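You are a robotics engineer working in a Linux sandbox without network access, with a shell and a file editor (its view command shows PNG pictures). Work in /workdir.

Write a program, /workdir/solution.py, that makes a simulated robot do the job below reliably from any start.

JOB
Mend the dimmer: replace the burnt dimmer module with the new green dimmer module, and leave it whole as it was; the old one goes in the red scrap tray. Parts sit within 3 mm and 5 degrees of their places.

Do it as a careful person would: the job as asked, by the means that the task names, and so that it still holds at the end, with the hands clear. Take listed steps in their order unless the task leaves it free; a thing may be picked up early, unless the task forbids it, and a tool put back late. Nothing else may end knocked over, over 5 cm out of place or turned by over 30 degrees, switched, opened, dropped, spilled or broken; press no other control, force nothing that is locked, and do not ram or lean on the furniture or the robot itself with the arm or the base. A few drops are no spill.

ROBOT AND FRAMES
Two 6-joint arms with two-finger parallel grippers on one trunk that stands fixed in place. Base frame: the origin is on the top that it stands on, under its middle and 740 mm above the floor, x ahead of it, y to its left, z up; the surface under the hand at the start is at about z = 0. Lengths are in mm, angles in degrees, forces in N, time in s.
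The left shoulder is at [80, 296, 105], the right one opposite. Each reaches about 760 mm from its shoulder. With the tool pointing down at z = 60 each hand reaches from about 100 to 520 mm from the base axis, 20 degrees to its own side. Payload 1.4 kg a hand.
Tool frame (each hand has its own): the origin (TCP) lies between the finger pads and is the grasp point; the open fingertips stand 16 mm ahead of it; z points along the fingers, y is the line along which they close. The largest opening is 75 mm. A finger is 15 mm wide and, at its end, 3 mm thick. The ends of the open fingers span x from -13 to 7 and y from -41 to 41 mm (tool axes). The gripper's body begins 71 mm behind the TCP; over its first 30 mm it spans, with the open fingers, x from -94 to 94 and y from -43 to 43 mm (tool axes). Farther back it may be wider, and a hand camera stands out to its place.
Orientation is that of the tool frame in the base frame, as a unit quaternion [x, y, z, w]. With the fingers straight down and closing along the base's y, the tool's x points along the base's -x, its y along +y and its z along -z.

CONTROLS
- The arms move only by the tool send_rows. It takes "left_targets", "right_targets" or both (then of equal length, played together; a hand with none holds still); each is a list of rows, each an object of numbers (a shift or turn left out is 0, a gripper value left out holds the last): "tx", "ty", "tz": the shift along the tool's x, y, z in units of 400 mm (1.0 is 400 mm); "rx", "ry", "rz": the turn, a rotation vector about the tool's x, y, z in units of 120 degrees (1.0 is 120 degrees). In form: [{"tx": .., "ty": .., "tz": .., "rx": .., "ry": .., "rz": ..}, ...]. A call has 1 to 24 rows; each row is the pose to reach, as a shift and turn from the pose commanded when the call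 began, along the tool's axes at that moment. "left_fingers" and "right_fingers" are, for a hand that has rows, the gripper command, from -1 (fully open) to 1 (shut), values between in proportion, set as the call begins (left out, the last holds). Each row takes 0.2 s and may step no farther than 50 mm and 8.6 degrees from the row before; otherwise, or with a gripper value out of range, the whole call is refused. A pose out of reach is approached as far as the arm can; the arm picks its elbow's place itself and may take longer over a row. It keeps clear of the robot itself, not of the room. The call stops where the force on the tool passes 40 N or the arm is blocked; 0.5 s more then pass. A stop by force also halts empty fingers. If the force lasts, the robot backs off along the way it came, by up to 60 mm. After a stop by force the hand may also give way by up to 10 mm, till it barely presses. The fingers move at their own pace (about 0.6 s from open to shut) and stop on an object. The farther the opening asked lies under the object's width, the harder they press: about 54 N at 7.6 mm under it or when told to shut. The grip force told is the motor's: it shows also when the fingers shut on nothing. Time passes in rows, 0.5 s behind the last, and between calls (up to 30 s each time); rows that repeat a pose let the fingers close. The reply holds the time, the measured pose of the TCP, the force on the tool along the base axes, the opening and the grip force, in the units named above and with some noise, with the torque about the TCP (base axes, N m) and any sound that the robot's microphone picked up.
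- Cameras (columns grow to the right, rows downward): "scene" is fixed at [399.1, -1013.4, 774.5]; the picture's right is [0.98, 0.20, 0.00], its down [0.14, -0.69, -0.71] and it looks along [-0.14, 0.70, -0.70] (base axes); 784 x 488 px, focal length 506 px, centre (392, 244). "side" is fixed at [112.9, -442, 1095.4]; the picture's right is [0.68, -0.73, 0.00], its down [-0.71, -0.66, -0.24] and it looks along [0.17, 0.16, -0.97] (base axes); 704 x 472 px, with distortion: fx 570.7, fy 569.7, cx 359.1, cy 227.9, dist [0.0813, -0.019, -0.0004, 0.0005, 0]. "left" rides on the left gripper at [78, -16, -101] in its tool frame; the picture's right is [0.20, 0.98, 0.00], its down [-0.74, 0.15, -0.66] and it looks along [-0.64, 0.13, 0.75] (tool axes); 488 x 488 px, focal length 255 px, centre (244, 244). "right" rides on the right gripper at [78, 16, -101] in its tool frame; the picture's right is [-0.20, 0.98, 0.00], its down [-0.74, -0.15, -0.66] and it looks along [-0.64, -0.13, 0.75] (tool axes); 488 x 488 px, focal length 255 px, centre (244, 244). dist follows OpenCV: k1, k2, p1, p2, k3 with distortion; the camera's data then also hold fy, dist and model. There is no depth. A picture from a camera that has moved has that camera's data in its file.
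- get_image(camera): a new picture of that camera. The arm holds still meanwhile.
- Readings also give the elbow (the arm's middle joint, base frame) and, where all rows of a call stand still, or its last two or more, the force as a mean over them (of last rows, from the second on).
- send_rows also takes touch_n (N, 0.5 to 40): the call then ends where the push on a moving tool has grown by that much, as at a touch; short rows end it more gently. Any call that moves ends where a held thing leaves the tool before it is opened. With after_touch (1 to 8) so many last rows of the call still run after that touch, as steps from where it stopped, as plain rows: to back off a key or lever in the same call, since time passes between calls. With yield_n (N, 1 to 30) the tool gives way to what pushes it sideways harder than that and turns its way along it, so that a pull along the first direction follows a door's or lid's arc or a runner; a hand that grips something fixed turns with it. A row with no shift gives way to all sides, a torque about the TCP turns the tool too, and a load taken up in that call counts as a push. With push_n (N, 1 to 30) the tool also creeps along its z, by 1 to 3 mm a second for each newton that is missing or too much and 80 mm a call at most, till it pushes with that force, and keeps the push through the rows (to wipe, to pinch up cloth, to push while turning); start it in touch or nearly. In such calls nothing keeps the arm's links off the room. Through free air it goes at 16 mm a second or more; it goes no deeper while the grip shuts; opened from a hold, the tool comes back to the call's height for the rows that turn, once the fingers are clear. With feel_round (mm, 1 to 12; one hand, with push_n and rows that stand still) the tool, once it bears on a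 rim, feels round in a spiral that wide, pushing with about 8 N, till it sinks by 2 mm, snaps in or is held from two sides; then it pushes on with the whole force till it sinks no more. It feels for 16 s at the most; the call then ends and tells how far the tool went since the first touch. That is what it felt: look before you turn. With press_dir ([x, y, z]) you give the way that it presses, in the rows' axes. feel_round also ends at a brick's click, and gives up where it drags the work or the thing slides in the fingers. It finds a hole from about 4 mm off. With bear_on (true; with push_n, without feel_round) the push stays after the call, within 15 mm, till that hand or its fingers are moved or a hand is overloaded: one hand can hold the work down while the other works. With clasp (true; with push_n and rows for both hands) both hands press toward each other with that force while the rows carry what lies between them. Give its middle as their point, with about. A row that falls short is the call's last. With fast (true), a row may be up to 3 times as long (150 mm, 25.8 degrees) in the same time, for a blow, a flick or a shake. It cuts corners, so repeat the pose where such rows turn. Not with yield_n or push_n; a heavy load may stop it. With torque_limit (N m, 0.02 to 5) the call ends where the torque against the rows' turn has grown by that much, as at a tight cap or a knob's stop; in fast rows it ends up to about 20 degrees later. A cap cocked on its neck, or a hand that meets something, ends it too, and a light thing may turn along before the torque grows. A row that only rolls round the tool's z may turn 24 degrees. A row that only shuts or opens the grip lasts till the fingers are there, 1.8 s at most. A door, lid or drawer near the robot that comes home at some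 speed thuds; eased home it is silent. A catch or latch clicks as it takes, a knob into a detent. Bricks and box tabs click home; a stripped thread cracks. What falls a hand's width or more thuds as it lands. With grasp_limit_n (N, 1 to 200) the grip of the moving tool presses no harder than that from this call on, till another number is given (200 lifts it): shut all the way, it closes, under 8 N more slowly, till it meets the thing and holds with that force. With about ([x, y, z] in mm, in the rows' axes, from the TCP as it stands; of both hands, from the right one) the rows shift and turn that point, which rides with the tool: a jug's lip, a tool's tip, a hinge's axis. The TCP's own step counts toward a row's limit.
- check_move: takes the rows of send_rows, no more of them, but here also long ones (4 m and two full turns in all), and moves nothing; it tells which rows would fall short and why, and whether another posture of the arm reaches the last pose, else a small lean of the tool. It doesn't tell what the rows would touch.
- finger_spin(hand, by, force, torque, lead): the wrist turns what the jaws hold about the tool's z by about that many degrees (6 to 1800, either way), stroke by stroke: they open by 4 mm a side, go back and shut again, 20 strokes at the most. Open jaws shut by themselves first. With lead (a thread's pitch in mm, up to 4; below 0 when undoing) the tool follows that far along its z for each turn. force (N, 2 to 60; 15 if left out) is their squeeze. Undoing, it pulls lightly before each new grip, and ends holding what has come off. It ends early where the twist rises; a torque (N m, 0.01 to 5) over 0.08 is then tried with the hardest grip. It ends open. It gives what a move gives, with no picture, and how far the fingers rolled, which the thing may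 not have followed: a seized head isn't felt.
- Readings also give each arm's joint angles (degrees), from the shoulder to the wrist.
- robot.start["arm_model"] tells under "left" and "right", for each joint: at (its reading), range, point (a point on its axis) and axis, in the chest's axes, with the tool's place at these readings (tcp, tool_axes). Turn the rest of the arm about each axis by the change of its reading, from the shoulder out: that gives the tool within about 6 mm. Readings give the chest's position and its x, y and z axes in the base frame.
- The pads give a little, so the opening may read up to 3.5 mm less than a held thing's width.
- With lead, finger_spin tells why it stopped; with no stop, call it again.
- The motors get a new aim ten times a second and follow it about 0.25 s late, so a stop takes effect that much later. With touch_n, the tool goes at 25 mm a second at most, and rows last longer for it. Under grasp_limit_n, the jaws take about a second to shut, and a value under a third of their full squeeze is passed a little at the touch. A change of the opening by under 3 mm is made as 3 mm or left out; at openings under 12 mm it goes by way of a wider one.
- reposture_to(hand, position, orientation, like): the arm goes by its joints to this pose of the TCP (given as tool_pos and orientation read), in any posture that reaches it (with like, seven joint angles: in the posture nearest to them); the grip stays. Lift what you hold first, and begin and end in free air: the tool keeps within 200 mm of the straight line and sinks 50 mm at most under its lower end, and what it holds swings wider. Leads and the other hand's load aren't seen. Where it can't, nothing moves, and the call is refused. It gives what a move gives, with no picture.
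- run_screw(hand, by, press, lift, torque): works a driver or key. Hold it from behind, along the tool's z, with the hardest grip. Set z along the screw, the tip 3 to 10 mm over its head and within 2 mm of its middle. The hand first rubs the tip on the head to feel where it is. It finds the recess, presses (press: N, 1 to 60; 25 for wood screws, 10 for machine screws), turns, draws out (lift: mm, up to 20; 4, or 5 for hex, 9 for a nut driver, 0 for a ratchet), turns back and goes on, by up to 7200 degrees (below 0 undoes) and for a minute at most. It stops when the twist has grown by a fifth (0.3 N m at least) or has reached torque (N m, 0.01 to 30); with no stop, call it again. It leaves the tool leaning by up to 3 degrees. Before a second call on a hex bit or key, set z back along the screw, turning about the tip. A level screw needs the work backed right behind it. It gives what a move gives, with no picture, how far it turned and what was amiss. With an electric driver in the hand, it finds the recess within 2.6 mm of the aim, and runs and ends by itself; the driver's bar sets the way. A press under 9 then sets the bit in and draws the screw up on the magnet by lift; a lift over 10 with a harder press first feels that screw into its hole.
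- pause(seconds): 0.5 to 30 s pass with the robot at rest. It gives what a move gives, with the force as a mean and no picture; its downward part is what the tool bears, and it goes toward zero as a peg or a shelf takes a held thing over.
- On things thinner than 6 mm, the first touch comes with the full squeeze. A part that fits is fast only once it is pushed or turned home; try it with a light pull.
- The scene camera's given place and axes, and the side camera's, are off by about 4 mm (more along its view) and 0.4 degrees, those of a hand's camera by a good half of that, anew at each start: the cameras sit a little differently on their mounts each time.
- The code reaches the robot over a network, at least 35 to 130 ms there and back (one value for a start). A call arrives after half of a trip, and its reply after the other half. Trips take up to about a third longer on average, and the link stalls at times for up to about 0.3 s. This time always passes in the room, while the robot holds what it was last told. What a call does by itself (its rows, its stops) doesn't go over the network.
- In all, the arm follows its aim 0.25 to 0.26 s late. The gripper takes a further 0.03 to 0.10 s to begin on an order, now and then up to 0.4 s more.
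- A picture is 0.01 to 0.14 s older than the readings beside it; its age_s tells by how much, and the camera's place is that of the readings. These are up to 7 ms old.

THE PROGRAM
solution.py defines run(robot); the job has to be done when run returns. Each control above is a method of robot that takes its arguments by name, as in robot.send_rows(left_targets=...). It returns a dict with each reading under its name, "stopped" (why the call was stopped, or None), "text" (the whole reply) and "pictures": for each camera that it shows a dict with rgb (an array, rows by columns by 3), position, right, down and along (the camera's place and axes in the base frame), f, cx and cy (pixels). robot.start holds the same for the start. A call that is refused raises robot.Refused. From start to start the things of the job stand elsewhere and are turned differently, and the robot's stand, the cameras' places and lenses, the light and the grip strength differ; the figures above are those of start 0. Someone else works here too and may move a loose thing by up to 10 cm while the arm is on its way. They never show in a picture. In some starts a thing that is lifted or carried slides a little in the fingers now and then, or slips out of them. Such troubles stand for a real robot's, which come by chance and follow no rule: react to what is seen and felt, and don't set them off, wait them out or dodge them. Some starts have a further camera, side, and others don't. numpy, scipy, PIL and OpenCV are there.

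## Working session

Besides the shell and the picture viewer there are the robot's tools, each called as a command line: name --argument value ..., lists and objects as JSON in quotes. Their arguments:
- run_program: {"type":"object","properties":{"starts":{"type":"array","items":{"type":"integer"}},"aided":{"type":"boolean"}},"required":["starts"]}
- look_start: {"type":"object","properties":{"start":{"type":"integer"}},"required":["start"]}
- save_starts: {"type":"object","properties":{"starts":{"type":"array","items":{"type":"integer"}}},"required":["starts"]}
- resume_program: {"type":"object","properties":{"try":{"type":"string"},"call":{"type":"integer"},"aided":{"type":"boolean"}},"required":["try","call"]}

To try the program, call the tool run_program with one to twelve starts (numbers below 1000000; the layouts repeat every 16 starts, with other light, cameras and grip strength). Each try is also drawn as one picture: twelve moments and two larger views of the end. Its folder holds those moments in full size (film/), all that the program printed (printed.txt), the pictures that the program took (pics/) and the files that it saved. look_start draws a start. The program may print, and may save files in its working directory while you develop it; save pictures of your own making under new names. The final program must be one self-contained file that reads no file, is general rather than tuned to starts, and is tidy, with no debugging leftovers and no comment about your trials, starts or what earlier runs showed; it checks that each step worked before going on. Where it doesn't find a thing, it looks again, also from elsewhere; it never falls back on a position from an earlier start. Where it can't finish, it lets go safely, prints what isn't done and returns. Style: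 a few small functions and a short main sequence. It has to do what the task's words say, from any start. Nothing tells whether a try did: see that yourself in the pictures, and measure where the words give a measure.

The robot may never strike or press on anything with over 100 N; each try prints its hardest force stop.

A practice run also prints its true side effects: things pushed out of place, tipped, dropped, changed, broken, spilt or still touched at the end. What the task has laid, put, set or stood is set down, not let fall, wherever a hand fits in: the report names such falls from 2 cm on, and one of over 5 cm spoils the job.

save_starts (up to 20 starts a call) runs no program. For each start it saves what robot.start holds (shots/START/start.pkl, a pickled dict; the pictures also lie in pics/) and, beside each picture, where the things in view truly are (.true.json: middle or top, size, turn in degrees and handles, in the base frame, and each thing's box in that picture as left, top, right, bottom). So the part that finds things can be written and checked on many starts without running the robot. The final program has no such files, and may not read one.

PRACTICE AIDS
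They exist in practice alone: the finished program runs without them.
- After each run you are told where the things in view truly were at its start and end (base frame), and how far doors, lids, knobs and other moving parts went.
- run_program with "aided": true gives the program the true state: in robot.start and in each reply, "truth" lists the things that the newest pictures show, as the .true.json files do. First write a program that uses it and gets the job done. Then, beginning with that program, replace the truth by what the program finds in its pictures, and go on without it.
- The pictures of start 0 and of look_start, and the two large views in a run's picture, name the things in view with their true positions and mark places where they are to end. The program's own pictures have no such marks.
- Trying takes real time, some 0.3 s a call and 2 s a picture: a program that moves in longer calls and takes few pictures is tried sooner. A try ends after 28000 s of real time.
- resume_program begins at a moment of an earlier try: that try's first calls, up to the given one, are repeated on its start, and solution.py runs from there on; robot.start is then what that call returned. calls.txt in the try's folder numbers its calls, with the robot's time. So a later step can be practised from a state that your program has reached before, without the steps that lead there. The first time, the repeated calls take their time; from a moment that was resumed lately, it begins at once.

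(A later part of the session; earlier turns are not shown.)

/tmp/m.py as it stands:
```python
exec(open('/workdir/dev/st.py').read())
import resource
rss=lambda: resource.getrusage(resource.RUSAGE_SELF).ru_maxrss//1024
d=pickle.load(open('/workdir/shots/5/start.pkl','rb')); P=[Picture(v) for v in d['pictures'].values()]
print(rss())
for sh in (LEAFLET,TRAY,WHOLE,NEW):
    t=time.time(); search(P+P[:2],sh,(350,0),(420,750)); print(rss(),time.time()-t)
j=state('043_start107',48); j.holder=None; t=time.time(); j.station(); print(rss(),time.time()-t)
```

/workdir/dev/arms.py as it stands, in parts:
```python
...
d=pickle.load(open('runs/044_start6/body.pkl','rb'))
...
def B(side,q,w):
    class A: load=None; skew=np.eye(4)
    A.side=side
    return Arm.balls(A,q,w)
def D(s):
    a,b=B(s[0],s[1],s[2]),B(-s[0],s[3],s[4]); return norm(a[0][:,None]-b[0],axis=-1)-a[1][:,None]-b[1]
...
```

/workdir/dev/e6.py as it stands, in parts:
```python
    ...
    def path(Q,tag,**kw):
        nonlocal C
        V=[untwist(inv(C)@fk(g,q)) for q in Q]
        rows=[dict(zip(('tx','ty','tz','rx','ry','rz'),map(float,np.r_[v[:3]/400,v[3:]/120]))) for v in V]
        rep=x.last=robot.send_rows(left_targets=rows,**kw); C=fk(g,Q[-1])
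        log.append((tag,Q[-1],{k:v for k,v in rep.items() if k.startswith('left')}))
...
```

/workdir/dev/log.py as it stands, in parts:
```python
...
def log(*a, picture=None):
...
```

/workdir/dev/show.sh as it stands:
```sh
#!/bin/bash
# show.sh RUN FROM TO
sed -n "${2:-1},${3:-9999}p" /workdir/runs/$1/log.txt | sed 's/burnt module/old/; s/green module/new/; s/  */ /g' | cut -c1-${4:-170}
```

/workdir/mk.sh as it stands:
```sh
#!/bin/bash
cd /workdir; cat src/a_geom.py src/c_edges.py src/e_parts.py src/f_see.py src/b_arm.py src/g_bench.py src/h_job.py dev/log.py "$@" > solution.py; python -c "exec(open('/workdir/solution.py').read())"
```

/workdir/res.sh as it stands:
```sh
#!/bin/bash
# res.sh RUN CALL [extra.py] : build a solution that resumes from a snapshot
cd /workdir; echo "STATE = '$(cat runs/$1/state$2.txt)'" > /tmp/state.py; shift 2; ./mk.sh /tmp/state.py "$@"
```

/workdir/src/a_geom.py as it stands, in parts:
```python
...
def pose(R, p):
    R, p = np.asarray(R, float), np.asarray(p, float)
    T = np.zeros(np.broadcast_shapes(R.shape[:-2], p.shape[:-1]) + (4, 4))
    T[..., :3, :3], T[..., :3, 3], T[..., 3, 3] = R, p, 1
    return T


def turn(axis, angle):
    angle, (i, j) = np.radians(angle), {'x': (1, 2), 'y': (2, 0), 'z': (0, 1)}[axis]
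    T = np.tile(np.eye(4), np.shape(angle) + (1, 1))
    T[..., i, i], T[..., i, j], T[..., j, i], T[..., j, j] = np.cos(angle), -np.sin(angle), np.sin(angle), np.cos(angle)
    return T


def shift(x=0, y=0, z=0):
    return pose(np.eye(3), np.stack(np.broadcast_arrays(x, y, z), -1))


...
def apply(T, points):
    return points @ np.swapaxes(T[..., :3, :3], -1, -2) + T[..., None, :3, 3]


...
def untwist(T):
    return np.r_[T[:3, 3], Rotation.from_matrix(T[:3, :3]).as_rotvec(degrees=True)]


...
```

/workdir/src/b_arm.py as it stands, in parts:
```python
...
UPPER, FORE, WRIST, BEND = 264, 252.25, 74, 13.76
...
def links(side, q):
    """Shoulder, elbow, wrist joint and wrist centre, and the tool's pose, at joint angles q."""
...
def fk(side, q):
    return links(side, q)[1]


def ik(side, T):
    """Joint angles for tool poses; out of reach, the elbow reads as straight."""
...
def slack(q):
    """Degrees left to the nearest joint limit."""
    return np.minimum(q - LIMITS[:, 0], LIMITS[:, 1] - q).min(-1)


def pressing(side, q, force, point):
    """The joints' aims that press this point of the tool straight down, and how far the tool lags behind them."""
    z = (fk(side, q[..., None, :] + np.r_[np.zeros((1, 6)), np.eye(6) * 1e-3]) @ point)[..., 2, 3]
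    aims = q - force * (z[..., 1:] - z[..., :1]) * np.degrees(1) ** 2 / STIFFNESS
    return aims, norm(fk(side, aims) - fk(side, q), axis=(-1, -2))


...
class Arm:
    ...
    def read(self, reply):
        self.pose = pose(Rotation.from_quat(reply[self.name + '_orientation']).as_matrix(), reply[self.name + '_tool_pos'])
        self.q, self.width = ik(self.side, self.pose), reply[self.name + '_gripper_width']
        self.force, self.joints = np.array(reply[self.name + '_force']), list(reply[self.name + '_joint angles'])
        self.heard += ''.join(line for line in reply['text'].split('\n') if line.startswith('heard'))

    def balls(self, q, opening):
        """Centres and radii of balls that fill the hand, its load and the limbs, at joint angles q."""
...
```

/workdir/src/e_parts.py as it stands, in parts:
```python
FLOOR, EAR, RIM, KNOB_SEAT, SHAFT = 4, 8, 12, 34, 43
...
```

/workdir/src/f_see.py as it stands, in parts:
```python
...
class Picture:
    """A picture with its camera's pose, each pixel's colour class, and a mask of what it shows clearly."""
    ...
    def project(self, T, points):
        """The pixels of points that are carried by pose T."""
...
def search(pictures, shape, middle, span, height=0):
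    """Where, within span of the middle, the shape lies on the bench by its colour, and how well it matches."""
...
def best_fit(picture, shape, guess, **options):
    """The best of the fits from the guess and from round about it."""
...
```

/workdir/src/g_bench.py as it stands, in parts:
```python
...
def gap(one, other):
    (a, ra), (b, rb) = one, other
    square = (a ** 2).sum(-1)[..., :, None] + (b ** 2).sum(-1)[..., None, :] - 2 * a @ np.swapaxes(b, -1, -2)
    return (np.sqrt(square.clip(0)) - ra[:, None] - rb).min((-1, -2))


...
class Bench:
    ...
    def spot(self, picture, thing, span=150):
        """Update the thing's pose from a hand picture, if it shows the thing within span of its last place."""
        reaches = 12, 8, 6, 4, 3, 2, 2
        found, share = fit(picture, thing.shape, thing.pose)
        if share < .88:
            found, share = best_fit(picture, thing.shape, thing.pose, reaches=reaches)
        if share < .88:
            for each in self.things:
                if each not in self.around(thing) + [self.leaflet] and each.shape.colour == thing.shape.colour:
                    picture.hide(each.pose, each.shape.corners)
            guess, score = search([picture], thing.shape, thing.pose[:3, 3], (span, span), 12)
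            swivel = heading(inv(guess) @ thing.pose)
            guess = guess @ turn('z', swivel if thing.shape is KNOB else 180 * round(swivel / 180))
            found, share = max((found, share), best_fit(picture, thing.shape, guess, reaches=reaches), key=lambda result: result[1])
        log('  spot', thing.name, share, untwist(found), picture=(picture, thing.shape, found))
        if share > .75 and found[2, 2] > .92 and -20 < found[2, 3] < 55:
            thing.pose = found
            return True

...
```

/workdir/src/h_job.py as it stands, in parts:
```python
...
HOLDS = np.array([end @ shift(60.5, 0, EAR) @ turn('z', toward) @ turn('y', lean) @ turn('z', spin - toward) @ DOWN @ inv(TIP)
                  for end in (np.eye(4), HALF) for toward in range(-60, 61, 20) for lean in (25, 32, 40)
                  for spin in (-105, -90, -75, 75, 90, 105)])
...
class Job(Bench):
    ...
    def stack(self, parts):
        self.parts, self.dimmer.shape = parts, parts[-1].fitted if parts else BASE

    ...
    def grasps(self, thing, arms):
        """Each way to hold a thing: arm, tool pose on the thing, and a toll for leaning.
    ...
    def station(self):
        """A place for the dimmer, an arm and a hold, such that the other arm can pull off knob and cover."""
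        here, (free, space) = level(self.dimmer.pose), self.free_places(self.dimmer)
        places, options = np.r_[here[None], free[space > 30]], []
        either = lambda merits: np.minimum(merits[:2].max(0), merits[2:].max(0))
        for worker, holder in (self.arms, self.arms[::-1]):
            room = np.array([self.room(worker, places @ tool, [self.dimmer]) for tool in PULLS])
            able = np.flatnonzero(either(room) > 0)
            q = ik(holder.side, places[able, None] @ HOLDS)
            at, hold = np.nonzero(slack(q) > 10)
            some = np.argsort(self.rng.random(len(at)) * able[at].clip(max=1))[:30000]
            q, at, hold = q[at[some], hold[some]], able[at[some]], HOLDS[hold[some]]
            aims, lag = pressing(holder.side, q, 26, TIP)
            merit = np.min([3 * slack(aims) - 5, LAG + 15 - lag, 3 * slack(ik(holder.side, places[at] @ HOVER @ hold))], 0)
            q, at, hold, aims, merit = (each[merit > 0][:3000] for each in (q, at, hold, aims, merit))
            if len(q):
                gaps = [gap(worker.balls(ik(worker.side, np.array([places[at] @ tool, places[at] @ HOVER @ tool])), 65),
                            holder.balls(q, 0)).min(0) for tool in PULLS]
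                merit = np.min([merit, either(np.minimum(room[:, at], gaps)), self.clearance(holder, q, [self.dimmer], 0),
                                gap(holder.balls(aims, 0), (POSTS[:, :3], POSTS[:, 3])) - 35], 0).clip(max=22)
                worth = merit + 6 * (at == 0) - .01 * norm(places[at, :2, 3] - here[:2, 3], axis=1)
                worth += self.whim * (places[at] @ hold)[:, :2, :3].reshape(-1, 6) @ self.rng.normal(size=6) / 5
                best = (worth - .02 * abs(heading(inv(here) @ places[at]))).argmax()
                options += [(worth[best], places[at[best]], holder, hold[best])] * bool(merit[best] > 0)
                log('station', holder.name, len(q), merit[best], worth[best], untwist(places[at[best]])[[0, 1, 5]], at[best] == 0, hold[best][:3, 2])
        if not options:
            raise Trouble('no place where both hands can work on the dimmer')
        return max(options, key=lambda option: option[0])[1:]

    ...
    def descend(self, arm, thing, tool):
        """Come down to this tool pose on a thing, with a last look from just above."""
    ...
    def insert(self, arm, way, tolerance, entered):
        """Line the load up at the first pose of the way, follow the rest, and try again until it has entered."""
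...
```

```bash
cd /workdir; python - <<'E'
p='src/g_bench.py'; s=open(p).read()
s=s.replace("""            found, share = max((found, share), best_fit(picture, thing.shape, guess, reaches=reaches), key=lambda result: result[1])
""","""            elsewhere = best_fit(picture, thing.shape, guess, reaches=reaches)
            if elsewhere[1] > share + .1 * (share > .75):
                found, share = elsewhere
""")
open(p,'w').write(s)
p='src/h_job.py'; s=open(p).read()
a=s.index("            able = np.flatnonzero(either(room) > 0)"); b=s.index("            aims, lag = pressing(holder")
s=s[:a]+"""            at = np.r_[np.zeros(len(HOLDS), int), self.rng.choice(np.r_[0, np.flatnonzero(either(room) > 0)], 120000)]
            hold = HOLDS[np.arange(len(at)) % len(HOLDS)]
            q = ik(holder.side, places[at] @ hold)
            q, at, hold = (each[slack(q) > 10] for each in (q, at, hold))
"""+s[b:]
open(p,'w').write(s)
E
./mk.sh; python /tmp/m.py | tail -3;  (python dev/dry.py 0 1 2 3 4 5 6 7 > /tmp/d1.txt 2>&1 &  python dev/dry.py 8 9 10 11 12 13 14 15 > /tmp/d2.txt 2>&1; wait); cat /tmp/d1.txt /tmp/d2.txt | grep -v "choose\|park knob\|park cover" | sed 's/  */ /g' | cut -c1-110
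```

```text
station right 3000 15.52 21.52 [169.99  69.53 -26.39] True [-0.5   0.18 -0.85] 
station left 3000 11.41 10.3 [120. -30.  60.] False [-0.64 -0.   -0.77] 
354 2.07305645942688
== layout 0
 station right 3000 8.65 2.63 [300. 30. -60.] False [-0.5 0.18 -0.85]
 station left 3000 22.0 17.71 [ 240. -180. -120.] False [ 0.64 0. -0.77]
 park dimmer 150.3 [ 390. -540. 0. -0. -0. -120.]
 park dimmer 151.82 [ 240. -180. 0. 0. 0. -30.]
 rows 2017 sim s 403.40000000000003 cpu 7.8 least arm/post/leaflet [ 9.56 41.62 36.63] high 17
== layout 1
 station right 3000 18.37 17.54 [ 300. 150. -120.] False [-0.49 0.41 -0.77]
 station left 3000 15.94 14.64 [ 180. 60. -120.] False [ 0.64 0. -0.77]
 rows 1760 sim s 352.0 cpu 6.9 least arm/post/leaflet [10.18 45.29 16.52] high 53
== layout 2
 HIT right [455. 65. -30.] ['survey', 'rest', 'back_off', 'run'] [ 402.4 -246.48 124.7 ]
 HIT right [464. 65. -4.] ['survey', 'rest', 'back_off', 'run'] [ 398.13 -270.68 141.91]
 station right 3000 22.0 21.27 [270. 180. -60.] False [-0.64 0. -0.77]
 station left 3000 22.0 19.37 [ 210. 0. -120.] False [ 0.64 0. -0.77]
 park new module 150.48 [180. 60. 0. 0. 0. 120.]
 rows 1851 sim s 370.20000000000005 cpu 6.4 least arm/post/leaflet [ 12.7 9.94 -29.88] high 20
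== layout 3
 station right 3000 6.19 4.22 [270. -90. -90.] False [-0.53 0. -0.85]
 station left 3000 17.44 15.8 [ 240. -120. -120.] False [ 0.6 0.22 -0.77]
 rows 1659 sim s 331.8 cpu 5.3 least arm/post/leaflet [ 8.15 39.87 2.86] high 20
== layout 4
 station right 3000 21.64 21.19 [300. 150. -60.] False [-0.6 0.22 -0.77]
 station left 3000 8.31 6.73 [150. 90. -90.] False [ 0.49 -0.41 -0.77]
 rows 1640 sim s 328.0 cpu 6.4 least arm/post/leaflet [11.41 36.61 11.82] high 34
== layout 5
 station right 3000 21.64 18.21 [240. 0. -60.] False [-0.6 0.22 -0.77]
 station left 3000 21.64 18.22 [ 270. 0. -120.] False [ 0.6 0.22 -0.77]
 park dimmer 152.41 [ 270. -330. 0. -0. -0. -90.]
 park dimmer 152.3 [270. 0. 0. 0. 0. 150.]
 rows 2028 sim s 405.6 cpu 7.4 least arm/post/leaflet [10.71 46.51 49.55] high 25
== layout 6
 station right 3000 22.0 20.45 [210. -60. -60.] False [-0.64 0. -0.77]
 station left 3000 22.0 20.69 [270. -90. -90.] False [ 0.64 0. -0.77]
 rows 1627 sim s 325.40000000000003 cpu 7.0 least arm/post/leaflet [ 9.64 43.72 34.39] high 33
== layout 7
 station right 3000 21.64 19.26 [300. 120. -60.] False [-0.6 0.22 -0.77]
 station left 3000 22.0 28.0 [ 248. -112. -104.] True [ 0.64 0. -0.77]
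 rows 1467 sim s 293.40000000000003 cpu 5.2 least arm/post/leaflet [ 9.6 46.97 1.68] high 208
== layout 8
 station right 3000 6.01 1.92 [240. 180. -90.] False [-0.53 0. -0.85]
 station left 3000 22.0 20.96 [ 240. -180. -120.] False [ 0.64 0. -0.77]
 rows 1638 sim s 327.6 cpu 6.1 least arm/post/leaflet [ 9.56 29.58 1.74] high 86
== layout 9
 station right 3000 21.14 27.14 [207. -42. -50.] True [-0.6 0.22 -0.77]
 station left 3000 22.0 21.36 [270. -30. -90.] False [ 0.64 0. -0.77]
 rows 1432 sim s 286.40000000000003 cpu 4.8 least arm/post/leaflet [ 9.78 48.09 2.06] high 84
== layout 10
 station right 3000 22.0 20.32 [270. 30. -60.] False [-0.64 0. -0.77]
 station left 3000 21.64 19.72 [ 240. 30. -120.] False [ 0.6 0.22 -0.77]
 rows 1698 sim s 339.6 cpu 5.6 least arm/post/leaflet [12.51 49.37 29.85] high 36
== layout 11
 HIT left [456. 56. -14.] ['survey', 'rest', 'back_off', 'run'] [282.72 320.68 128.2 ]
 station right 3000 15.73 11.84 [180. 90. -30.] False [-0.6 0.22 -0.77]
 station left 3000 14.5 11.39 [ 150. -30. -120.] False [ 0.6 -0.22 -0.77]
 rows 1859 sim s 371.8 cpu 7.6 least arm/post/leaflet [ 4.94 21.15 -14.49] high 89
== layout 12
 station right 3000 21.64 19.49 [240. 120. -30.] False [-0.6 0.22 -0.77]
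 station left 3000 18.29 24.29 [313. -82. -32.] True [ 0.5 0.18 -0.85]
 rows 1285 sim s 257.0 cpu 5.3 least arm/post/leaflet [ 8.84 49.37 33.08] high 25
== layout 13
 station right 3000 22.0 20.32 [330. 120. -60.] False [-0.64 0. -0.77]
 station left 3000 22.0 19.09 [300. 0. 60.] False [-0.64 -0. -0.77]
 rows 1581 sim s 316.20000000000005 cpu 5.2 least arm/post/leaflet [13.31 32.57 90.15] high 17
== layout 14
 station right 3000 22.0 19.71 [240. 0. -90.] False [-0.64 0. -0.77]
 station left 3000 22.0 19.04 [ 150. -60. -120.] False [ 0.64 0. -0.77]
 rows 1612 sim s 322.40000000000003 cpu 5.3 least arm/post/leaflet [13.79 49.03 69.25] high 27
== layout 15
 station right 3000 21.64 19.22 [330. 60. -60.] False [-0.6 0.22 -0.77]
 station left 3000 21.21 20.79 [ 360. -150. -30.] False [ 0.6 0.22 -0.77]
 rows 1547 sim s 309.40000000000003 cpu 4.5 least arm/post/leaflet [11.06 49.37 64.37] high 45
```

```bash
cd /workdir; cat > /tmp/x.py <<'E'
def main(robot):
    job = Job(robot); arm = job.arms[0]
    tool = shift(z=KNOB_SEAT + 19)
    g = max((g for a, g, t in job.grasps(job.knob, [arm])), key=lambda g: -norm(untwist(inv(job.dimmer.pose @ shift(z=KNOB_SEAT) @ g) @ arm.pose)[3:]))
    try: job.descend(arm, job.dimmer, shift(z=KNOB_SEAT) @ g); print('reached', untwist(inv(job.dimmer.pose) @ arm.pose))
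    except Trouble as e: print('trouble:', e)
E
./res.sh 043_start107 48 /tmp/x.py
```

```text
(no output)
```

resume_program --try "043_start107" --call 48 --aided true

```text
start 107: the program ran to its end; ended at 107 s after 8 calls; force stops 0; side effects: dim base is still touched; picture: runs/045_start107/film.png
truly, at the start (base frame, mm): dimmer base middle [372.0, -249.0, 6.0], turned -109.0 degrees; green dimmer module middle [484.0, -344.0, 20.0], turned 158.0 degrees; dimmer cover middle [372.0, -249.0, 21.0], turned -109.0 degrees; dimmer knob middle [372.0, -249.0, 43.0], turned -109.0 degrees; red scrap tray top [278.0, -85.0, 4.0], turned 33.0 degrees; masking tape middle [288.0, 416.0, 13.0], turned 39.0 degrees; scrap tray middle [278.0, -85.0, 15.0], turned 33.0 degrees; leaflet middle [506.0, 69.0, 133.0], turned -43.0 degrees; bench bin middle [175.0, 557.0, 30.0], turned -47.0 degrees
truly, at the end (base frame, mm): dimmer base middle [170.0, 68.0, 6.0], turned -28.0 degrees; green dimmer module middle [484.0, -344.0, 20.0], turned 158.0 degrees; dimmer cover middle [170.0, 68.0, 21.0], turned -28.0 degrees; dimmer knob middle [170.0, 68.0, 43.0], turned -28.0 degrees; red scrap tray top [278.0, -85.0, 4.0], turned 33.0 degrees; scrap tray middle [278.0, -85.0, 15.0], turned 33.0 degrees; leaflet middle [506.0, 69.0, 133.0], turned -43.0 degrees; masking tape middle [288.0, 416.0, 13.0], turned 39.0 degrees
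L4  | trouble: the left arm fell short
calls 56 clock 106.5
```

```bash
cd /workdir; dev/show.sh 045_start107 1 20 250; cat > /tmp/x.py <<'E'
def main(robot):
    job = Job(robot); arm = job.arms[0]; o = arm.other; o.skew = np.eye(4)
    def ask(T):
        step = untwist(inv(arm.aim) @ T) / np.repeat([400, 120], 3)
        r = robot.check_move(left_targets=[dict(zip(('tx', 'ty', 'tz', 'rx', 'ry', 'rz'), step.tolist()))])
        m = re.search(r'short by ([\d.]+)', r['text'])
        return m[1] if m else '-'
    print(arm.q, o.q, o.goal)
    for dz in (20, 0, -20, -40, -55):
        print('dz', dz)
        for dx in (-20, 0, 20):
            print('   ', [(ask(shift(dx, dy, dz) @ arm.pose), round(gap(arm.balls(ik(1, shift(dx, dy, dz) @ arm.pose), 55), o.balls(o.q, 0)))) for dy in (-40, -30, -20, -10, 0, 10, 20)])
E
./res.sh 043_start107 48 /tmp/x.py
```

```text
 !! 51 send_rows ['left hand out of reach, approached as far as the arm can: row 5 (row 5: the arm would meet the other arm; short by 16.0 mm and 3.0 degrees)'] None
 !! 53 send_rows ['left hand out of reach, approached as far as the arm can: row 1 (row 1: the arm would meet the other arm; short by 16.0 mm and 2.0 degrees)'] None
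 !! 55 send_rows ['left hand out of reach, approached as far as the arm can: row 1 (row 1: the arm would meet the other arm; short by 10.0 mm and 1.0 degrees)'] None
trouble: the left arm fell short
```

resume_program --try "043_start107" --call 48 --aided true

```text
start 107: the program ran to its end; ended at 112 s after 107 calls; force stops 0; side effects: dim base is still touched; picture: runs/046_start107/film.png
truly, at the start (base frame, mm): dimmer base middle [372.0, -249.0, 6.0], turned -109.0 degrees; green dimmer module middle [484.0, -344.0, 20.0], turned 158.0 degrees; dimmer cover middle [372.0, -249.0, 21.0], turned -109.0 degrees; dimmer knob middle [372.0, -249.0, 43.0], turned -109.0 degrees; red scrap tray top [278.0, -85.0, 4.0], turned 33.0 degrees; masking tape middle [288.0, 416.0, 13.0], turned 39.0 degrees; scrap tray middle [278.0, -85.0, 15.0], turned 33.0 degrees; leaflet middle [506.0, 69.0, 133.0], turned -43.0 degrees; bench bin middle [175.0, 557.0, 30.0], turned -47.0 degrees
truly, at the end (base frame, mm): dimmer base middle [170.0, 68.0, 6.0], turned -28.0 degrees; green dimmer module middle [484.0, -344.0, 20.0], turned 158.0 degrees; dimmer cover middle [170.0, 68.0, 21.0], turned -28.0 degrees; dimmer knob middle [170.0, 68.0, 43.0], turned -28.0 degrees; red scrap tray top [278.0, -85.0, 4.0], turned 33.0 degrees; scrap tray middle [278.0, -85.0, 15.0], turned 33.0 degrees; leaflet middle [506.0, 69.0, 133.0], turned -43.0 degrees; masking tape middle [288.0, 416.0, 13.0], turned 39.0 degrees
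calls 155 clock 0
```

```bash
cd /workdir; dev/show.sh 046_start107 1 30 250 | tr -d "'"
```

```text
[-72.34 0.95 106.86 72.59 -0.33 45.82] [ 49.82 28.82 100.13 41.88 40.33 -8.82] [ 49.71 35.11 104.18 40.8 23.75 -12.89]
dz 20
 [(46.0, 11), (38.0, 16), (29.0, 22), (21.0, 28), (-, 36), (-, 43), (-, 49)]
 [(42.0, -8), (33.0, -1), (25.0, 6), (18.0, 14), (10.0, 20), (-, 25), (-, 31)]
 [(46.0, -23), (39.0, -14), (32.0, -8), (26.0, -3), (21.0, 2), (-, 9), (-, 17)]
dz 0
 [(40.0, 12), (32.0, 17), (21.0, 23), (6.0, 30), (-, 37), (-, 42), (-, 47)]
 [(36.0, -6), (26.0, 0), (16.0, 8), (6.0, 12), (-, 17), (-, 22), (-, 28)]
 [(42.0, -20), (33.0, -17), (25.0, -13), (18.0, -8), (-, -1), (-, 6), (-, 13)]
dz -20
 [(41.0, 18), (29.0, 23), (-, 28), (-, 35), (-, 39), (-, 43), (-, 48)]
 [(39.0, 1), (30.0, 7), (16.0, 10), (-, 13), (-, 18), (-, 23), (-, 29)]
 [(44.0, -17), (36.0, -15), (26.0, -11), (-, -6), (-, 0), (-, 7), (-, 13)]
dz -40
 [(-, 27), (-, 30), (-, 30), (-, 32), (-, 36), (-, 40), (-, 46)]
 [(44.0, 12), (-, 11), (-, 12), (-, 15), (-, 19), (-, 25), (-, 28)]
 [(50.0, -9), (37.0, -7), (-, -4), (-, 0), (-, 5), (-, 7), (-, 11)]
dz -55
 [(-, 27), (-, 26), (-, 27), (-, 29), (-, 32), (-, 37), (-, 43)]
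 [(-, 8), (-, 6), (-, 7), (-, 10), (-, 15), (-, 21), (-, 25)]
 [(-, -11), (-, -13), (-, -12), (-, -7), (-, 0), (-, 3), (-, 7)]
```

```bash
cd /workdir; ./mk.sh; cat > dev/arms2.py <<'E'
import sys; sys.path.insert(0,'dev')
from arms import *
np.set_printoptions(precision=0,suppress=True,linewidth=200)
Hs=[];Fs=[]
for side,qs,w,oq,ow,t in d:
    m=re.search(r'short: row ([\d, ]+) \(row (\d+): ([^;]*); short by ([\d.]+) mm',t)
    bad=[int(x)-1 for x in m[1].split(',')] if m else []
    k=bad[0] if bad else 24
    Fs+=[(side,q,w,oq,ow) for q in qs[max(5,k-6):k]]
    if m and 'other' in m[3] and k>5: Hs.append((side,qs[k],w,oq,ow))
q0=np.array([-72.34,0.95,106.86,72.59,-0.33,45.82]); oq=np.array([49.82,28.82,100.13,41.88,40.33,-8.82]); T0=fk(1,q0)
L=[l for l in open('runs/046_start107/log.txt') if l.strip().startswith('[(')]
H2=[];F2=[]
for i,l in enumerate(L):
    for dy,(s,g) in zip((-40,-30,-20,-10,0,10,20),eval(l)):
        e=(1,ik(1,shift((-20,0,20)[i%3],dy,(20,0,-20,-40,-55)[i//3])@T0),55,oq,0)
        (F2 if s=='-' else H2).append(e)
def frames(side,q):
    (sh,el,wr,ce),tool=links(side,q); M=np.diag([1,side,1,1.])
    return dict(tool=tool@M,wrist=pose((turn('z',q[0])@turn('y',q[1:4].sum()))[:3,:3],ce),fore=pose((turn('z',q[0])@turn('y',q[1:3].sum()-BEND))[:3,:3],wr),
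                sway=pose((turn('z',q[0])@turn('y',q[1:4].sum())@turn('x',-q[4]))[:3,:3],ce))
def cand(S,name,P):
    out=[]
    for s in S:
        g=[]
        for a,b in (((s[0],s[1]),(-s[0],s[3],s[4])),((-s[0],s[3]),(s[0],s[1],s[2]))):
            c,r=B(*b); X=apply(frames(*a)[name],P); g.append((np.sqrt((X**2).sum(1)[:,None]+(c**2).sum(1)-2*X@c.T)-r).min(1))
        out.append(np.minimum(*g))
    return np.array(out)
if __name__=='__main__':
    H=Hs+H2; g=np.array([D(s).min() for s in H]); O=[s for s,x in zip(H,g) if x>9]; F=Fs[::5]+F2; gf=np.array([D(s).min() for s in F])
    print(len(O),sum(any(s is t for t in H2) for s in O),len(F))
    for name,lo,hi in (('tool',(-130,-130,-220),(130,130,20)),('wrist',(-140,-100,-140),(120,100,100)),('fore',(-120,-100,-200),(120,100,100)),('sway',(-140,-100,-100),(140,100,140))):
        P=np.stack(np.meshgrid(*[np.arange(a,b+1,12.) for a,b in zip(lo,hi)]),-1).reshape(-1,3)
        co,cf=cand(O,name,P),cand(F,name,P)
        for r in (0,15,30):
            sc=(co-r<5).sum(0)-1.*(cf-r<-10).sum(0)
            for i in np.argsort(-sc)[:2]: print(name,P[i],r,'explained',(co[:,i]-r<5).sum(),'violated',(cf[:,i]-r<-10).sum())
E
python dev/arms2.py
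```

```text
29 15 1342
tool [ 38. 110.  20.] 0 explained 15 violated 0
tool [ 50. 122.  20.] 0 explained 15 violated 1
tool [110. 122.  20.] 15 explained 9 violated 5
tool [ -70.   86. -172.] 15 explained 6 violated 5
tool [ -34.   14. -172.] 30 explained 0 violated 0
tool [ -34.   14. -220.] 30 explained 0 violated 0
wrist [ 112.   80. -140.] 0 explained 14 violated 2
wrist [ 112.   68. -140.] 0 explained 11 violated 0
wrist [ 112.   56. -140.] 15 explained 15 violated 2
wrist [ 112.   68. -140.] 15 explained 15 violated 6
wrist [ 112.   32. -140.] 30 explained 12 violated 2
wrist [ 112.   44. -140.] 30 explained 15 violated 9
fore [ -24.   92. -140.] 0 explained 10 violated 2
fore [ -12.   80. -152.] 0 explained 11 violated 3
fore [ -48.   92. -152.] 15 explained 12 violated 0
fore [ -36.   92. -152.] 15 explained 14 violated 2
fore [ -72.   92. -152.] 30 explained 15 violated 0
fore [ -84.   92. -152.] 30 explained 15 violated 0
sway [-104.   32.   -4.] 0 explained 4 violated 2
sway [-92.  44. -16.] 0 explained 3 violated 1
sway [-68.  32. -16.] 15 explained 1 violated 0
sway [ 16. -28. -40.] 15 explained 0 violated 0
sway [ 4. -4.  8.] 30 explained 0 violated 0
sway [ -8.   8. -28.] 30 explained 0 violated 0
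```

```bash
cd /workdir; ls runs/046_start107/film runs/046_start107/pics 2>/dev/null | head -20; cat > /tmp/x.py <<'E'
def main(robot):
    job = Job(robot); ims = []
    for c in ('scene', 'side'):
        p = Picture(robot.get_image(camera=c)['pictures'][c]); k = 4
        at = p.project(np.eye(4), np.array([[200, 0, 230.]]))[0]
        im = cv2.resize(cv2.getRectSubPix(p.data['rgb'], (220, 220), tuple(map(float, at))), None, fx=k, fy=k, interpolation=cv2.INTER_CUBIC)[..., ::-1]
        im = np.uint8(255 * (im / 255) ** .6).copy()
        for arm, col in zip(job.arms, ((0, 0, 255), (0, 255, 0))):
            arm.skew = np.eye(4); C, R = arm.balls(arm.q, arm.width)
            for cc, r, uv in list(zip(C, R, p.project(np.eye(4), C)))[30:]:
                cv2.circle(im, np.int32((uv - at + 110) * k).tolist(), int(k * r * p.data['f'] / norm(cc - p.pose[:3, 3])), col, 1)
        ims.append(im)
    cv2.imwrite('wrist.png', np.hstack(ims))
E
./res.sh 043_start107 48 /tmp/x.py
```

```text
runs/046_start107/film:
00_102s.png
01_102s.png
02_102s.png
03_108s.png
04_108s.png
05_108s.png
06_108s.png
07_108s.png
08_108s.png
09_112s.png
10_112s.png
11_112s.png

runs/046_start107/pics:
065_left.json
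065_left.png
066_right.json
066_right.png
```

resume_program --try "043_start107" --call 48 --aided true

```text
start 107: the program ran to its end; ended at 103 s after 4 calls; force stops 0; side effects: dim base is still touched; picture: runs/047_start107/film.png
truly, at the start (base frame, mm): dimmer base middle [372.0, -249.0, 6.0], turned -109.0 degrees; green dimmer module middle [484.0, -344.0, 20.0], turned 158.0 degrees; dimmer cover middle [372.0, -249.0, 21.0], turned -109.0 degrees; dimmer knob middle [372.0, -249.0, 43.0], turned -109.0 degrees; red scrap tray top [278.0, -85.0, 4.0], turned 33.0 degrees; masking tape middle [288.0, 416.0, 13.0], turned 39.0 degrees; scrap tray middle [278.0, -85.0, 15.0], turned 33.0 degrees; leaflet middle [506.0, 69.0, 133.0], turned -43.0 degrees; bench bin middle [175.0, 557.0, 30.0], turned -47.0 degrees
truly, at the end (base frame, mm): dimmer base middle [170.0, 68.0, 6.0], turned -28.0 degrees; green dimmer module middle [484.0, -344.0, 20.0], turned 158.0 degrees; dimmer cover middle [170.0, 68.0, 21.0], turned -28.0 degrees; dimmer knob middle [170.0, 68.0, 43.0], turned -28.0 degrees; red scrap tray top [278.0, -85.0, 4.0], turned 33.0 degrees; scrap tray middle [278.0, -85.0, 15.0], turned 33.0 degrees; leaflet middle [506.0, 69.0, 133.0], turned -43.0 degrees; masking tape middle [288.0, 416.0, 13.0], turned 39.0 degrees
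calls 52 clock 0
```

View /workdir/runs/047_start107/wrist.png

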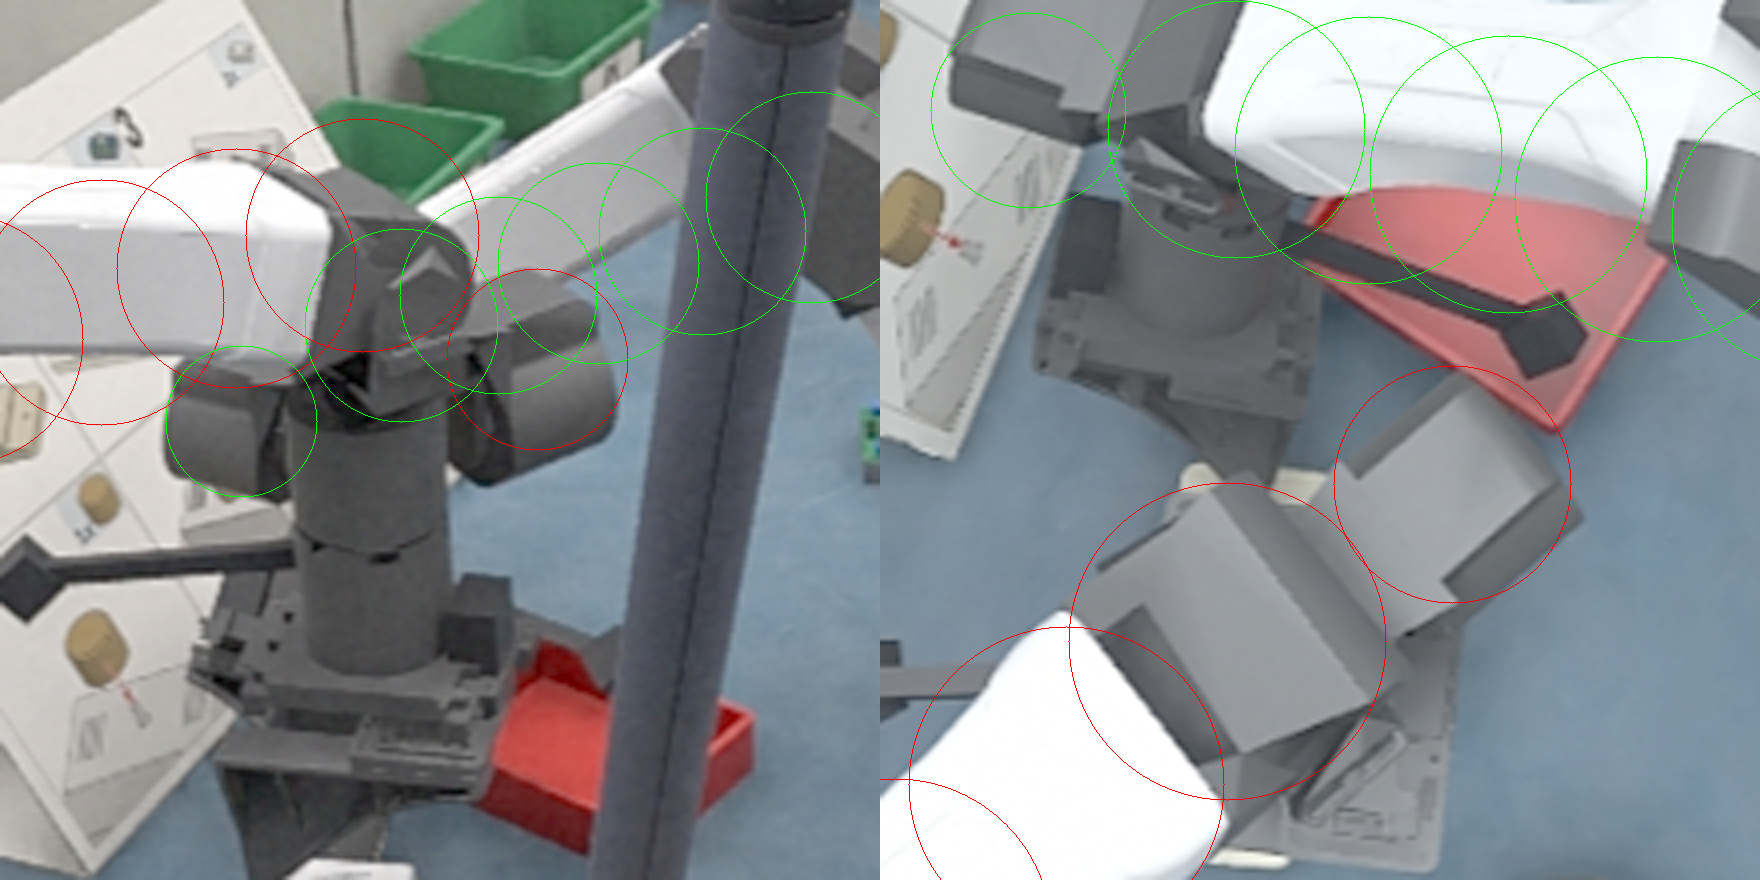

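```bash
cd /workdir/src; ls; wc -l *.py; cat mk.sh; cat b_arm.py
```

```text
a_geom.py
b_arm.py
c_edges.py
e_parts.py
f_see.py
g_bench.py
h_job.py
   66 a_geom.py
  192 b_arm.py
   71 c_edges.py
   35 e_parts.py
  130 f_see.py
  284 g_bench.py
  402 h_job.py
 1180 total


# ---------------------------------------------------------------- the arms

UPPER, FORE, WRIST, BEND = 264, 252.25, 74, 13.76
REACH = np.array([44, 0, 166.3])
LIMITS = np.array([[-150, 150], [-88, 118], [15, 175], [-88, 88], [-88, 88], [-118, 118]])
STIFFNESS = np.array([80, 80, 80, 10, 10, 10.])    # N m a radian
STICTION = np.array([.22, .75, .7, .65, .72, .45])    # degrees by which a turning joint trails its aim
LAG = 148    # mm; much farther behind its aim, the arm counts as blocked
TIP = shift(z=16)


def links(side, q):
    """Shoulder, elbow, wrist joint and wrist centre, and the tool's pose, at joint angles q."""
    swing, lift, bend, pitch, sway, roll = np.moveaxis(np.asarray(q, float), -1, 0)
    slopes = np.radians([lift, lift + bend - BEND, lift + bend + pitch])
    out = np.r_[[0 * swing], (np.sin(slopes).T * [UPPER, FORE, WRIST]).T].cumsum(0) + 20
    up = np.r_[[0 * swing], (np.cos(slopes).T * [UPPER, FORE, WRIST]).T].cumsum(0) + 105
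    joints = np.stack([60 + out * np.cos(np.radians(swing)), 300 * side + out * np.sin(np.radians(swing)), up], -1)
    R = (turn('z', swing) @ turn('y', lift + bend + pitch) @ turn('x', -sway) @ turn('z', roll))[..., :3, :3]
    return joints, pose(R, joints[3] + R @ REACH)


def fk(side, q):
    return links(side, q)[1]


def ik(side, T):
    """Joint angles for tool poses; out of reach, the elbow reads as straight."""
    x, y, z = np.moveaxis(T[..., :3, 3] - T[..., :3, :3] @ REACH - (60, 300 * side, 105), -1, 0)
    swing = np.degrees(np.arctan2(y, x))
    R = turn('z', -swing) @ T
    pitch = np.arctan2(R[..., 0, 2], R[..., 2, 2]) % (2 * np.pi)
    out, up = np.hypot(x, y) - 20 - WRIST * np.sin(pitch), z - WRIST * np.cos(pitch)
    bend = np.arccos(np.clip((out ** 2 + up ** 2 - UPPER ** 2 - FORE ** 2) / (2 * UPPER * FORE), -1, 1))
    lift = np.arctan2(out, up) - np.arctan2(FORE * np.sin(bend), UPPER + FORE * np.cos(bend))
    sway, roll = np.arcsin(R[..., 1, 2].clip(-1, 1)), np.arctan2(R[..., 1, 0], R[..., 1, 1])
    return np.stack([swing, *np.degrees([lift, bend, pitch - lift - bend, sway, roll])], -1) + [0, 0, BEND, -BEND, 0, 0]


def slack(q):
    """Degrees left to the nearest joint limit."""
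    return np.minimum(q - LIMITS[:, 0], LIMITS[:, 1] - q).min(-1)


def pressing(side, q, force, point):
    """The joints' aims that press this point of the tool straight down, and how far the tool lags behind them."""
    z = (fk(side, q[..., None, :] + np.r_[np.zeros((1, 6)), np.eye(6) * 1e-3]) @ point)[..., 2, 3]
    aims = q - force * (z[..., 1:] - z[..., :1]) * np.degrees(1) ** 2 / STIFFNESS
    return aims, norm(fk(side, aims) - fk(side, q), axis=(-1, -2))


def hand_balls(side, opening):
    """The gripper and its camera as balls (x, y, z, radius) in the tool's frame, the fingers first."""
    finger = [(-3, 1, 11, 6), (-8, 2, -5, 11), (-8, 5, -25, 13), (-28, 5, -25, 13),
              (-8, 10, -50, 17), (-38, 10, -50, 17), (-70, 10, -55, 17)]
    half = [(x, y + opening / 2, z, r) for x, y, z, r in finger]
    half += [(x, max(28, opening / 2 + 14), -78, 20) for x in (-12, -44, -76)]
    return np.array([(x, y * s, z, r) for x, y, z, r in half for s in (-1, 1)] + [(-44, 0, z, 34) for z in (-90, -125, -160)]
                    + [(84, -16 * side, -106, 20), (50, -11 * side, -112, 10), (20, -7 * side, -118, 10)])


class Arm:
    """All places are in the frame of this arm's own readings, which its camera shares."""

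    def __init__(self, robot, name):
        self.robot, self.name, self.side = robot, name, 1 if name == 'left' else -1
        self.load, self.held, self.heard, self.skew, self.other = None, np.eye(4), '', np.eye(4), None
        self.read(robot.start)
        picture = Picture(robot.start['pictures'][name])
        self.told = self.mount = inv(self.pose) @ picture.pose
        self.calibrated = .5
        self.own(picture)
        self.anchor()

    def halted(self):
        self.aim, self.goal, self.drag = self.pose, self.q, np.zeros(6)

    def anchor(self):
        """Make the pose that the tool has the commanded one."""
        self.halted()
        with suppress(self.robot.Refused):
            self.read(self.robot.reposture_to(hand=self.name, position=self.aim[:3, 3].tolist(), like=self.joints,
                                              orientation=Rotation.from_matrix(self.aim[:3, :3]).as_quat().tolist()))

    def read(self, reply):
        self.pose = pose(Rotation.from_quat(reply[self.name + '_orientation']).as_matrix(), reply[self.name + '_tool_pos'])
        self.q, self.width = ik(self.side, self.pose), reply[self.name + '_gripper_width']
        self.force, self.joints = np.array(reply[self.name + '_force']), list(reply[self.name + '_joint angles'])
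        self.heard += ''.join(line for line in reply['text'].split('\n') if line.startswith('heard'))

    def balls(self, q, opening):
        """Centres and radii of balls that fill the hand, its load and the limbs, at joint angles q."""
        (shoulder, elbow, wrist, centre), tool = links(self.side, q)
        hand = hand_balls(self.side, opening)
        if self.load:
            points = apply(self.held, np.r_[self.load.shape.corners[::2], self.load.shape.rim[::20, :3]])
            hand = np.r_[hand, np.c_[points, np.zeros(len(points))]]
        limbs = [shoulder + (elbow - shoulder) * t for t in np.linspace(.55, 1, 4)]
        limbs += [elbow + (wrist - elbow) * t for t in np.linspace(.2, 1, 5)]
        limbs += [centre - 72 * (turn('z', q[..., 0]) @ turn('y', q[..., 1:4].sum(-1)))[..., :3, 0]]
        centres = np.concatenate([apply(tool, hand[:, :3]), np.stack(limbs, -2)], -2)
        return apply(self.skew, centres), np.r_[hand[:, 3], [42] * 9, 35]

    def send(self, rows, **options):
        """Command these joint angles, one set a row; a stray row that falls short is passed over."""
        meant, passes = (self.goal, self.drag), 2
        while rows:
            way = fk(self.side, rows[:24])
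            steps = [untwist(T) / np.repeat([400, 120], 3) for T in inv(self.aim) @ way]
            targets = [dict(zip(('tx', 'ty', 'tz', 'rx', 'ry', 'rz'), step.tolist())) for step in steps]
            reply = self.robot.send_rows(**{self.name + '_targets': targets}, **options)
            self.read(reply)
            self.other.read(reply)
            self.aim, short = way[-1], re.search(r'out of reach.*?row (\d+)', reply['text'])
            if reply['stopped']:
                self.halted()
                log('  stop', self.other.force, self.other.goal - self.other.q)
                if self.other.force[2] < 15:
                    self.other.halted()
                raise Trouble(f"the {self.name} arm was stopped: {reply['stopped']}")
            rows = rows[int(short[1]) if short else 24:]
            if short:
                self.anchor()
                if not (rows and passes):
                    raise Trouble(f'the {self.name} arm fell short')
                rows, passes = [(self.q + rows[0]) / 2] * bool(abs(self.q - rows[0]).max() > 3) + rows, passes - 1
        self.goal, self.drag = meant

    def run(self, way, pace=32):
        """Go through these joint angles at pace mm a row, leading each joint by its friction."""
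        if slack(np.array(way)).min() < -1.5:
            raise Trouble(f'the {self.name} arm cannot reach there')
        rows = []
        for q in way:
            T = fk(self.side, np.linspace(self.goal, q, 9))
            steps = np.abs([untwist(U) for U in inv(T[:-1]) @ T[1:]])
            count = 8 * max(norm(steps[:, :3], axis=1).max() / pace, norm(steps[:, 3:], axis=1).max() / min(pace / 2, 5.5))
            for goal in np.linspace(self.goal, q, int(count) + 2)[1:]:
                drag = (self.drag + 10 * (goal - self.goal)).clip(-STICTION, STICTION)
                rows += [self.goal + drag] * bool(pace > 8 and abs(drag - self.drag).sum() > 1) + [goal + drag]
                self.goal, self.drag = goal, drag
        self.send(rows + rows[-1:] * 2)

    def glide(self, *poses, pace=8):
        """Move by straight lines from where the tool is through these poses."""
        way = []
        for start, end in zip((self.pose, *poses), poses):
            v = untwist(inv(start) @ end)
            way += [start @ twist(v * t) for t in np.linspace(0, 1, int(norm(v) / 15) + 2)[1:]]
        self.run(ik(self.side, np.array(way)) + self.goal - self.q, pace)

    def settle(self, T):
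        """Come down to T with each joint turning the same way every time, which repeats closely."""
        high, near, low = ik(self.side, shift(z=(18, 6, 0)) @ T)
        back = np.where(low > near - .005, 1, -1) * (1, 2, 2, 2, 2, 2)
        start = ik(self.side, shift(z=max(0, T[2, 3] + 12 - self.pose[2, 3])) @ self.pose)
        self.run([start, (high - back).clip(*LIMITS.T), near, low], 5)

    def press(self, force):
        """Press straight down with the load, or else with the fingertips."""
        aims, lag = pressing(self.side, self.q, force, self.held if self.load else TIP)
        self.run([self.q + (aims - self.q) * LAG / max(lag, LAG)], 6)

    def relax(self):
        if self.force[2] > 12:
            self.press(6)
        self.press(0)

    def grip(self, opening):
        if opening == 0 or abs(opening - self.width) > 3:
            self.send([self.goal + self.drag] * 5, **{self.name + '_fingers': float(1 - 2 * opening / 75)})

    def own(self, picture):
        """Give a hand picture its camera's true place, found from the open fingers, and leave the fingers out."""
        if self.width > 73 and self.calibrated < .9:
            tool, share = fit(picture, FINGERS, self.pose, (14, 10, 6, 4, 3, 2), (3, 3, 3, .2, .2, .2))
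            if share > self.calibrated:
                self.mount, self.calibrated = inv(tool) @ picture.pose, share
        picture.pose = self.pose @ self.mount
        picture.clear[335:] = 0
        for s in BOTH:
            picture.hide(self.pose, (FINGER + (0, self.width / 2, 0)) * (1, s, 1))
        self.picture = picture

    def look(self):
        picture = Picture(self.robot.get_image(camera=self.name)['pictures'][self.name])
        self.pose = picture.pose @ inv(self.told)
        self.q = ik(self.side, self.pose)
        self.own(picture)
        return picturecat: mk.sh: No such file or directory
```

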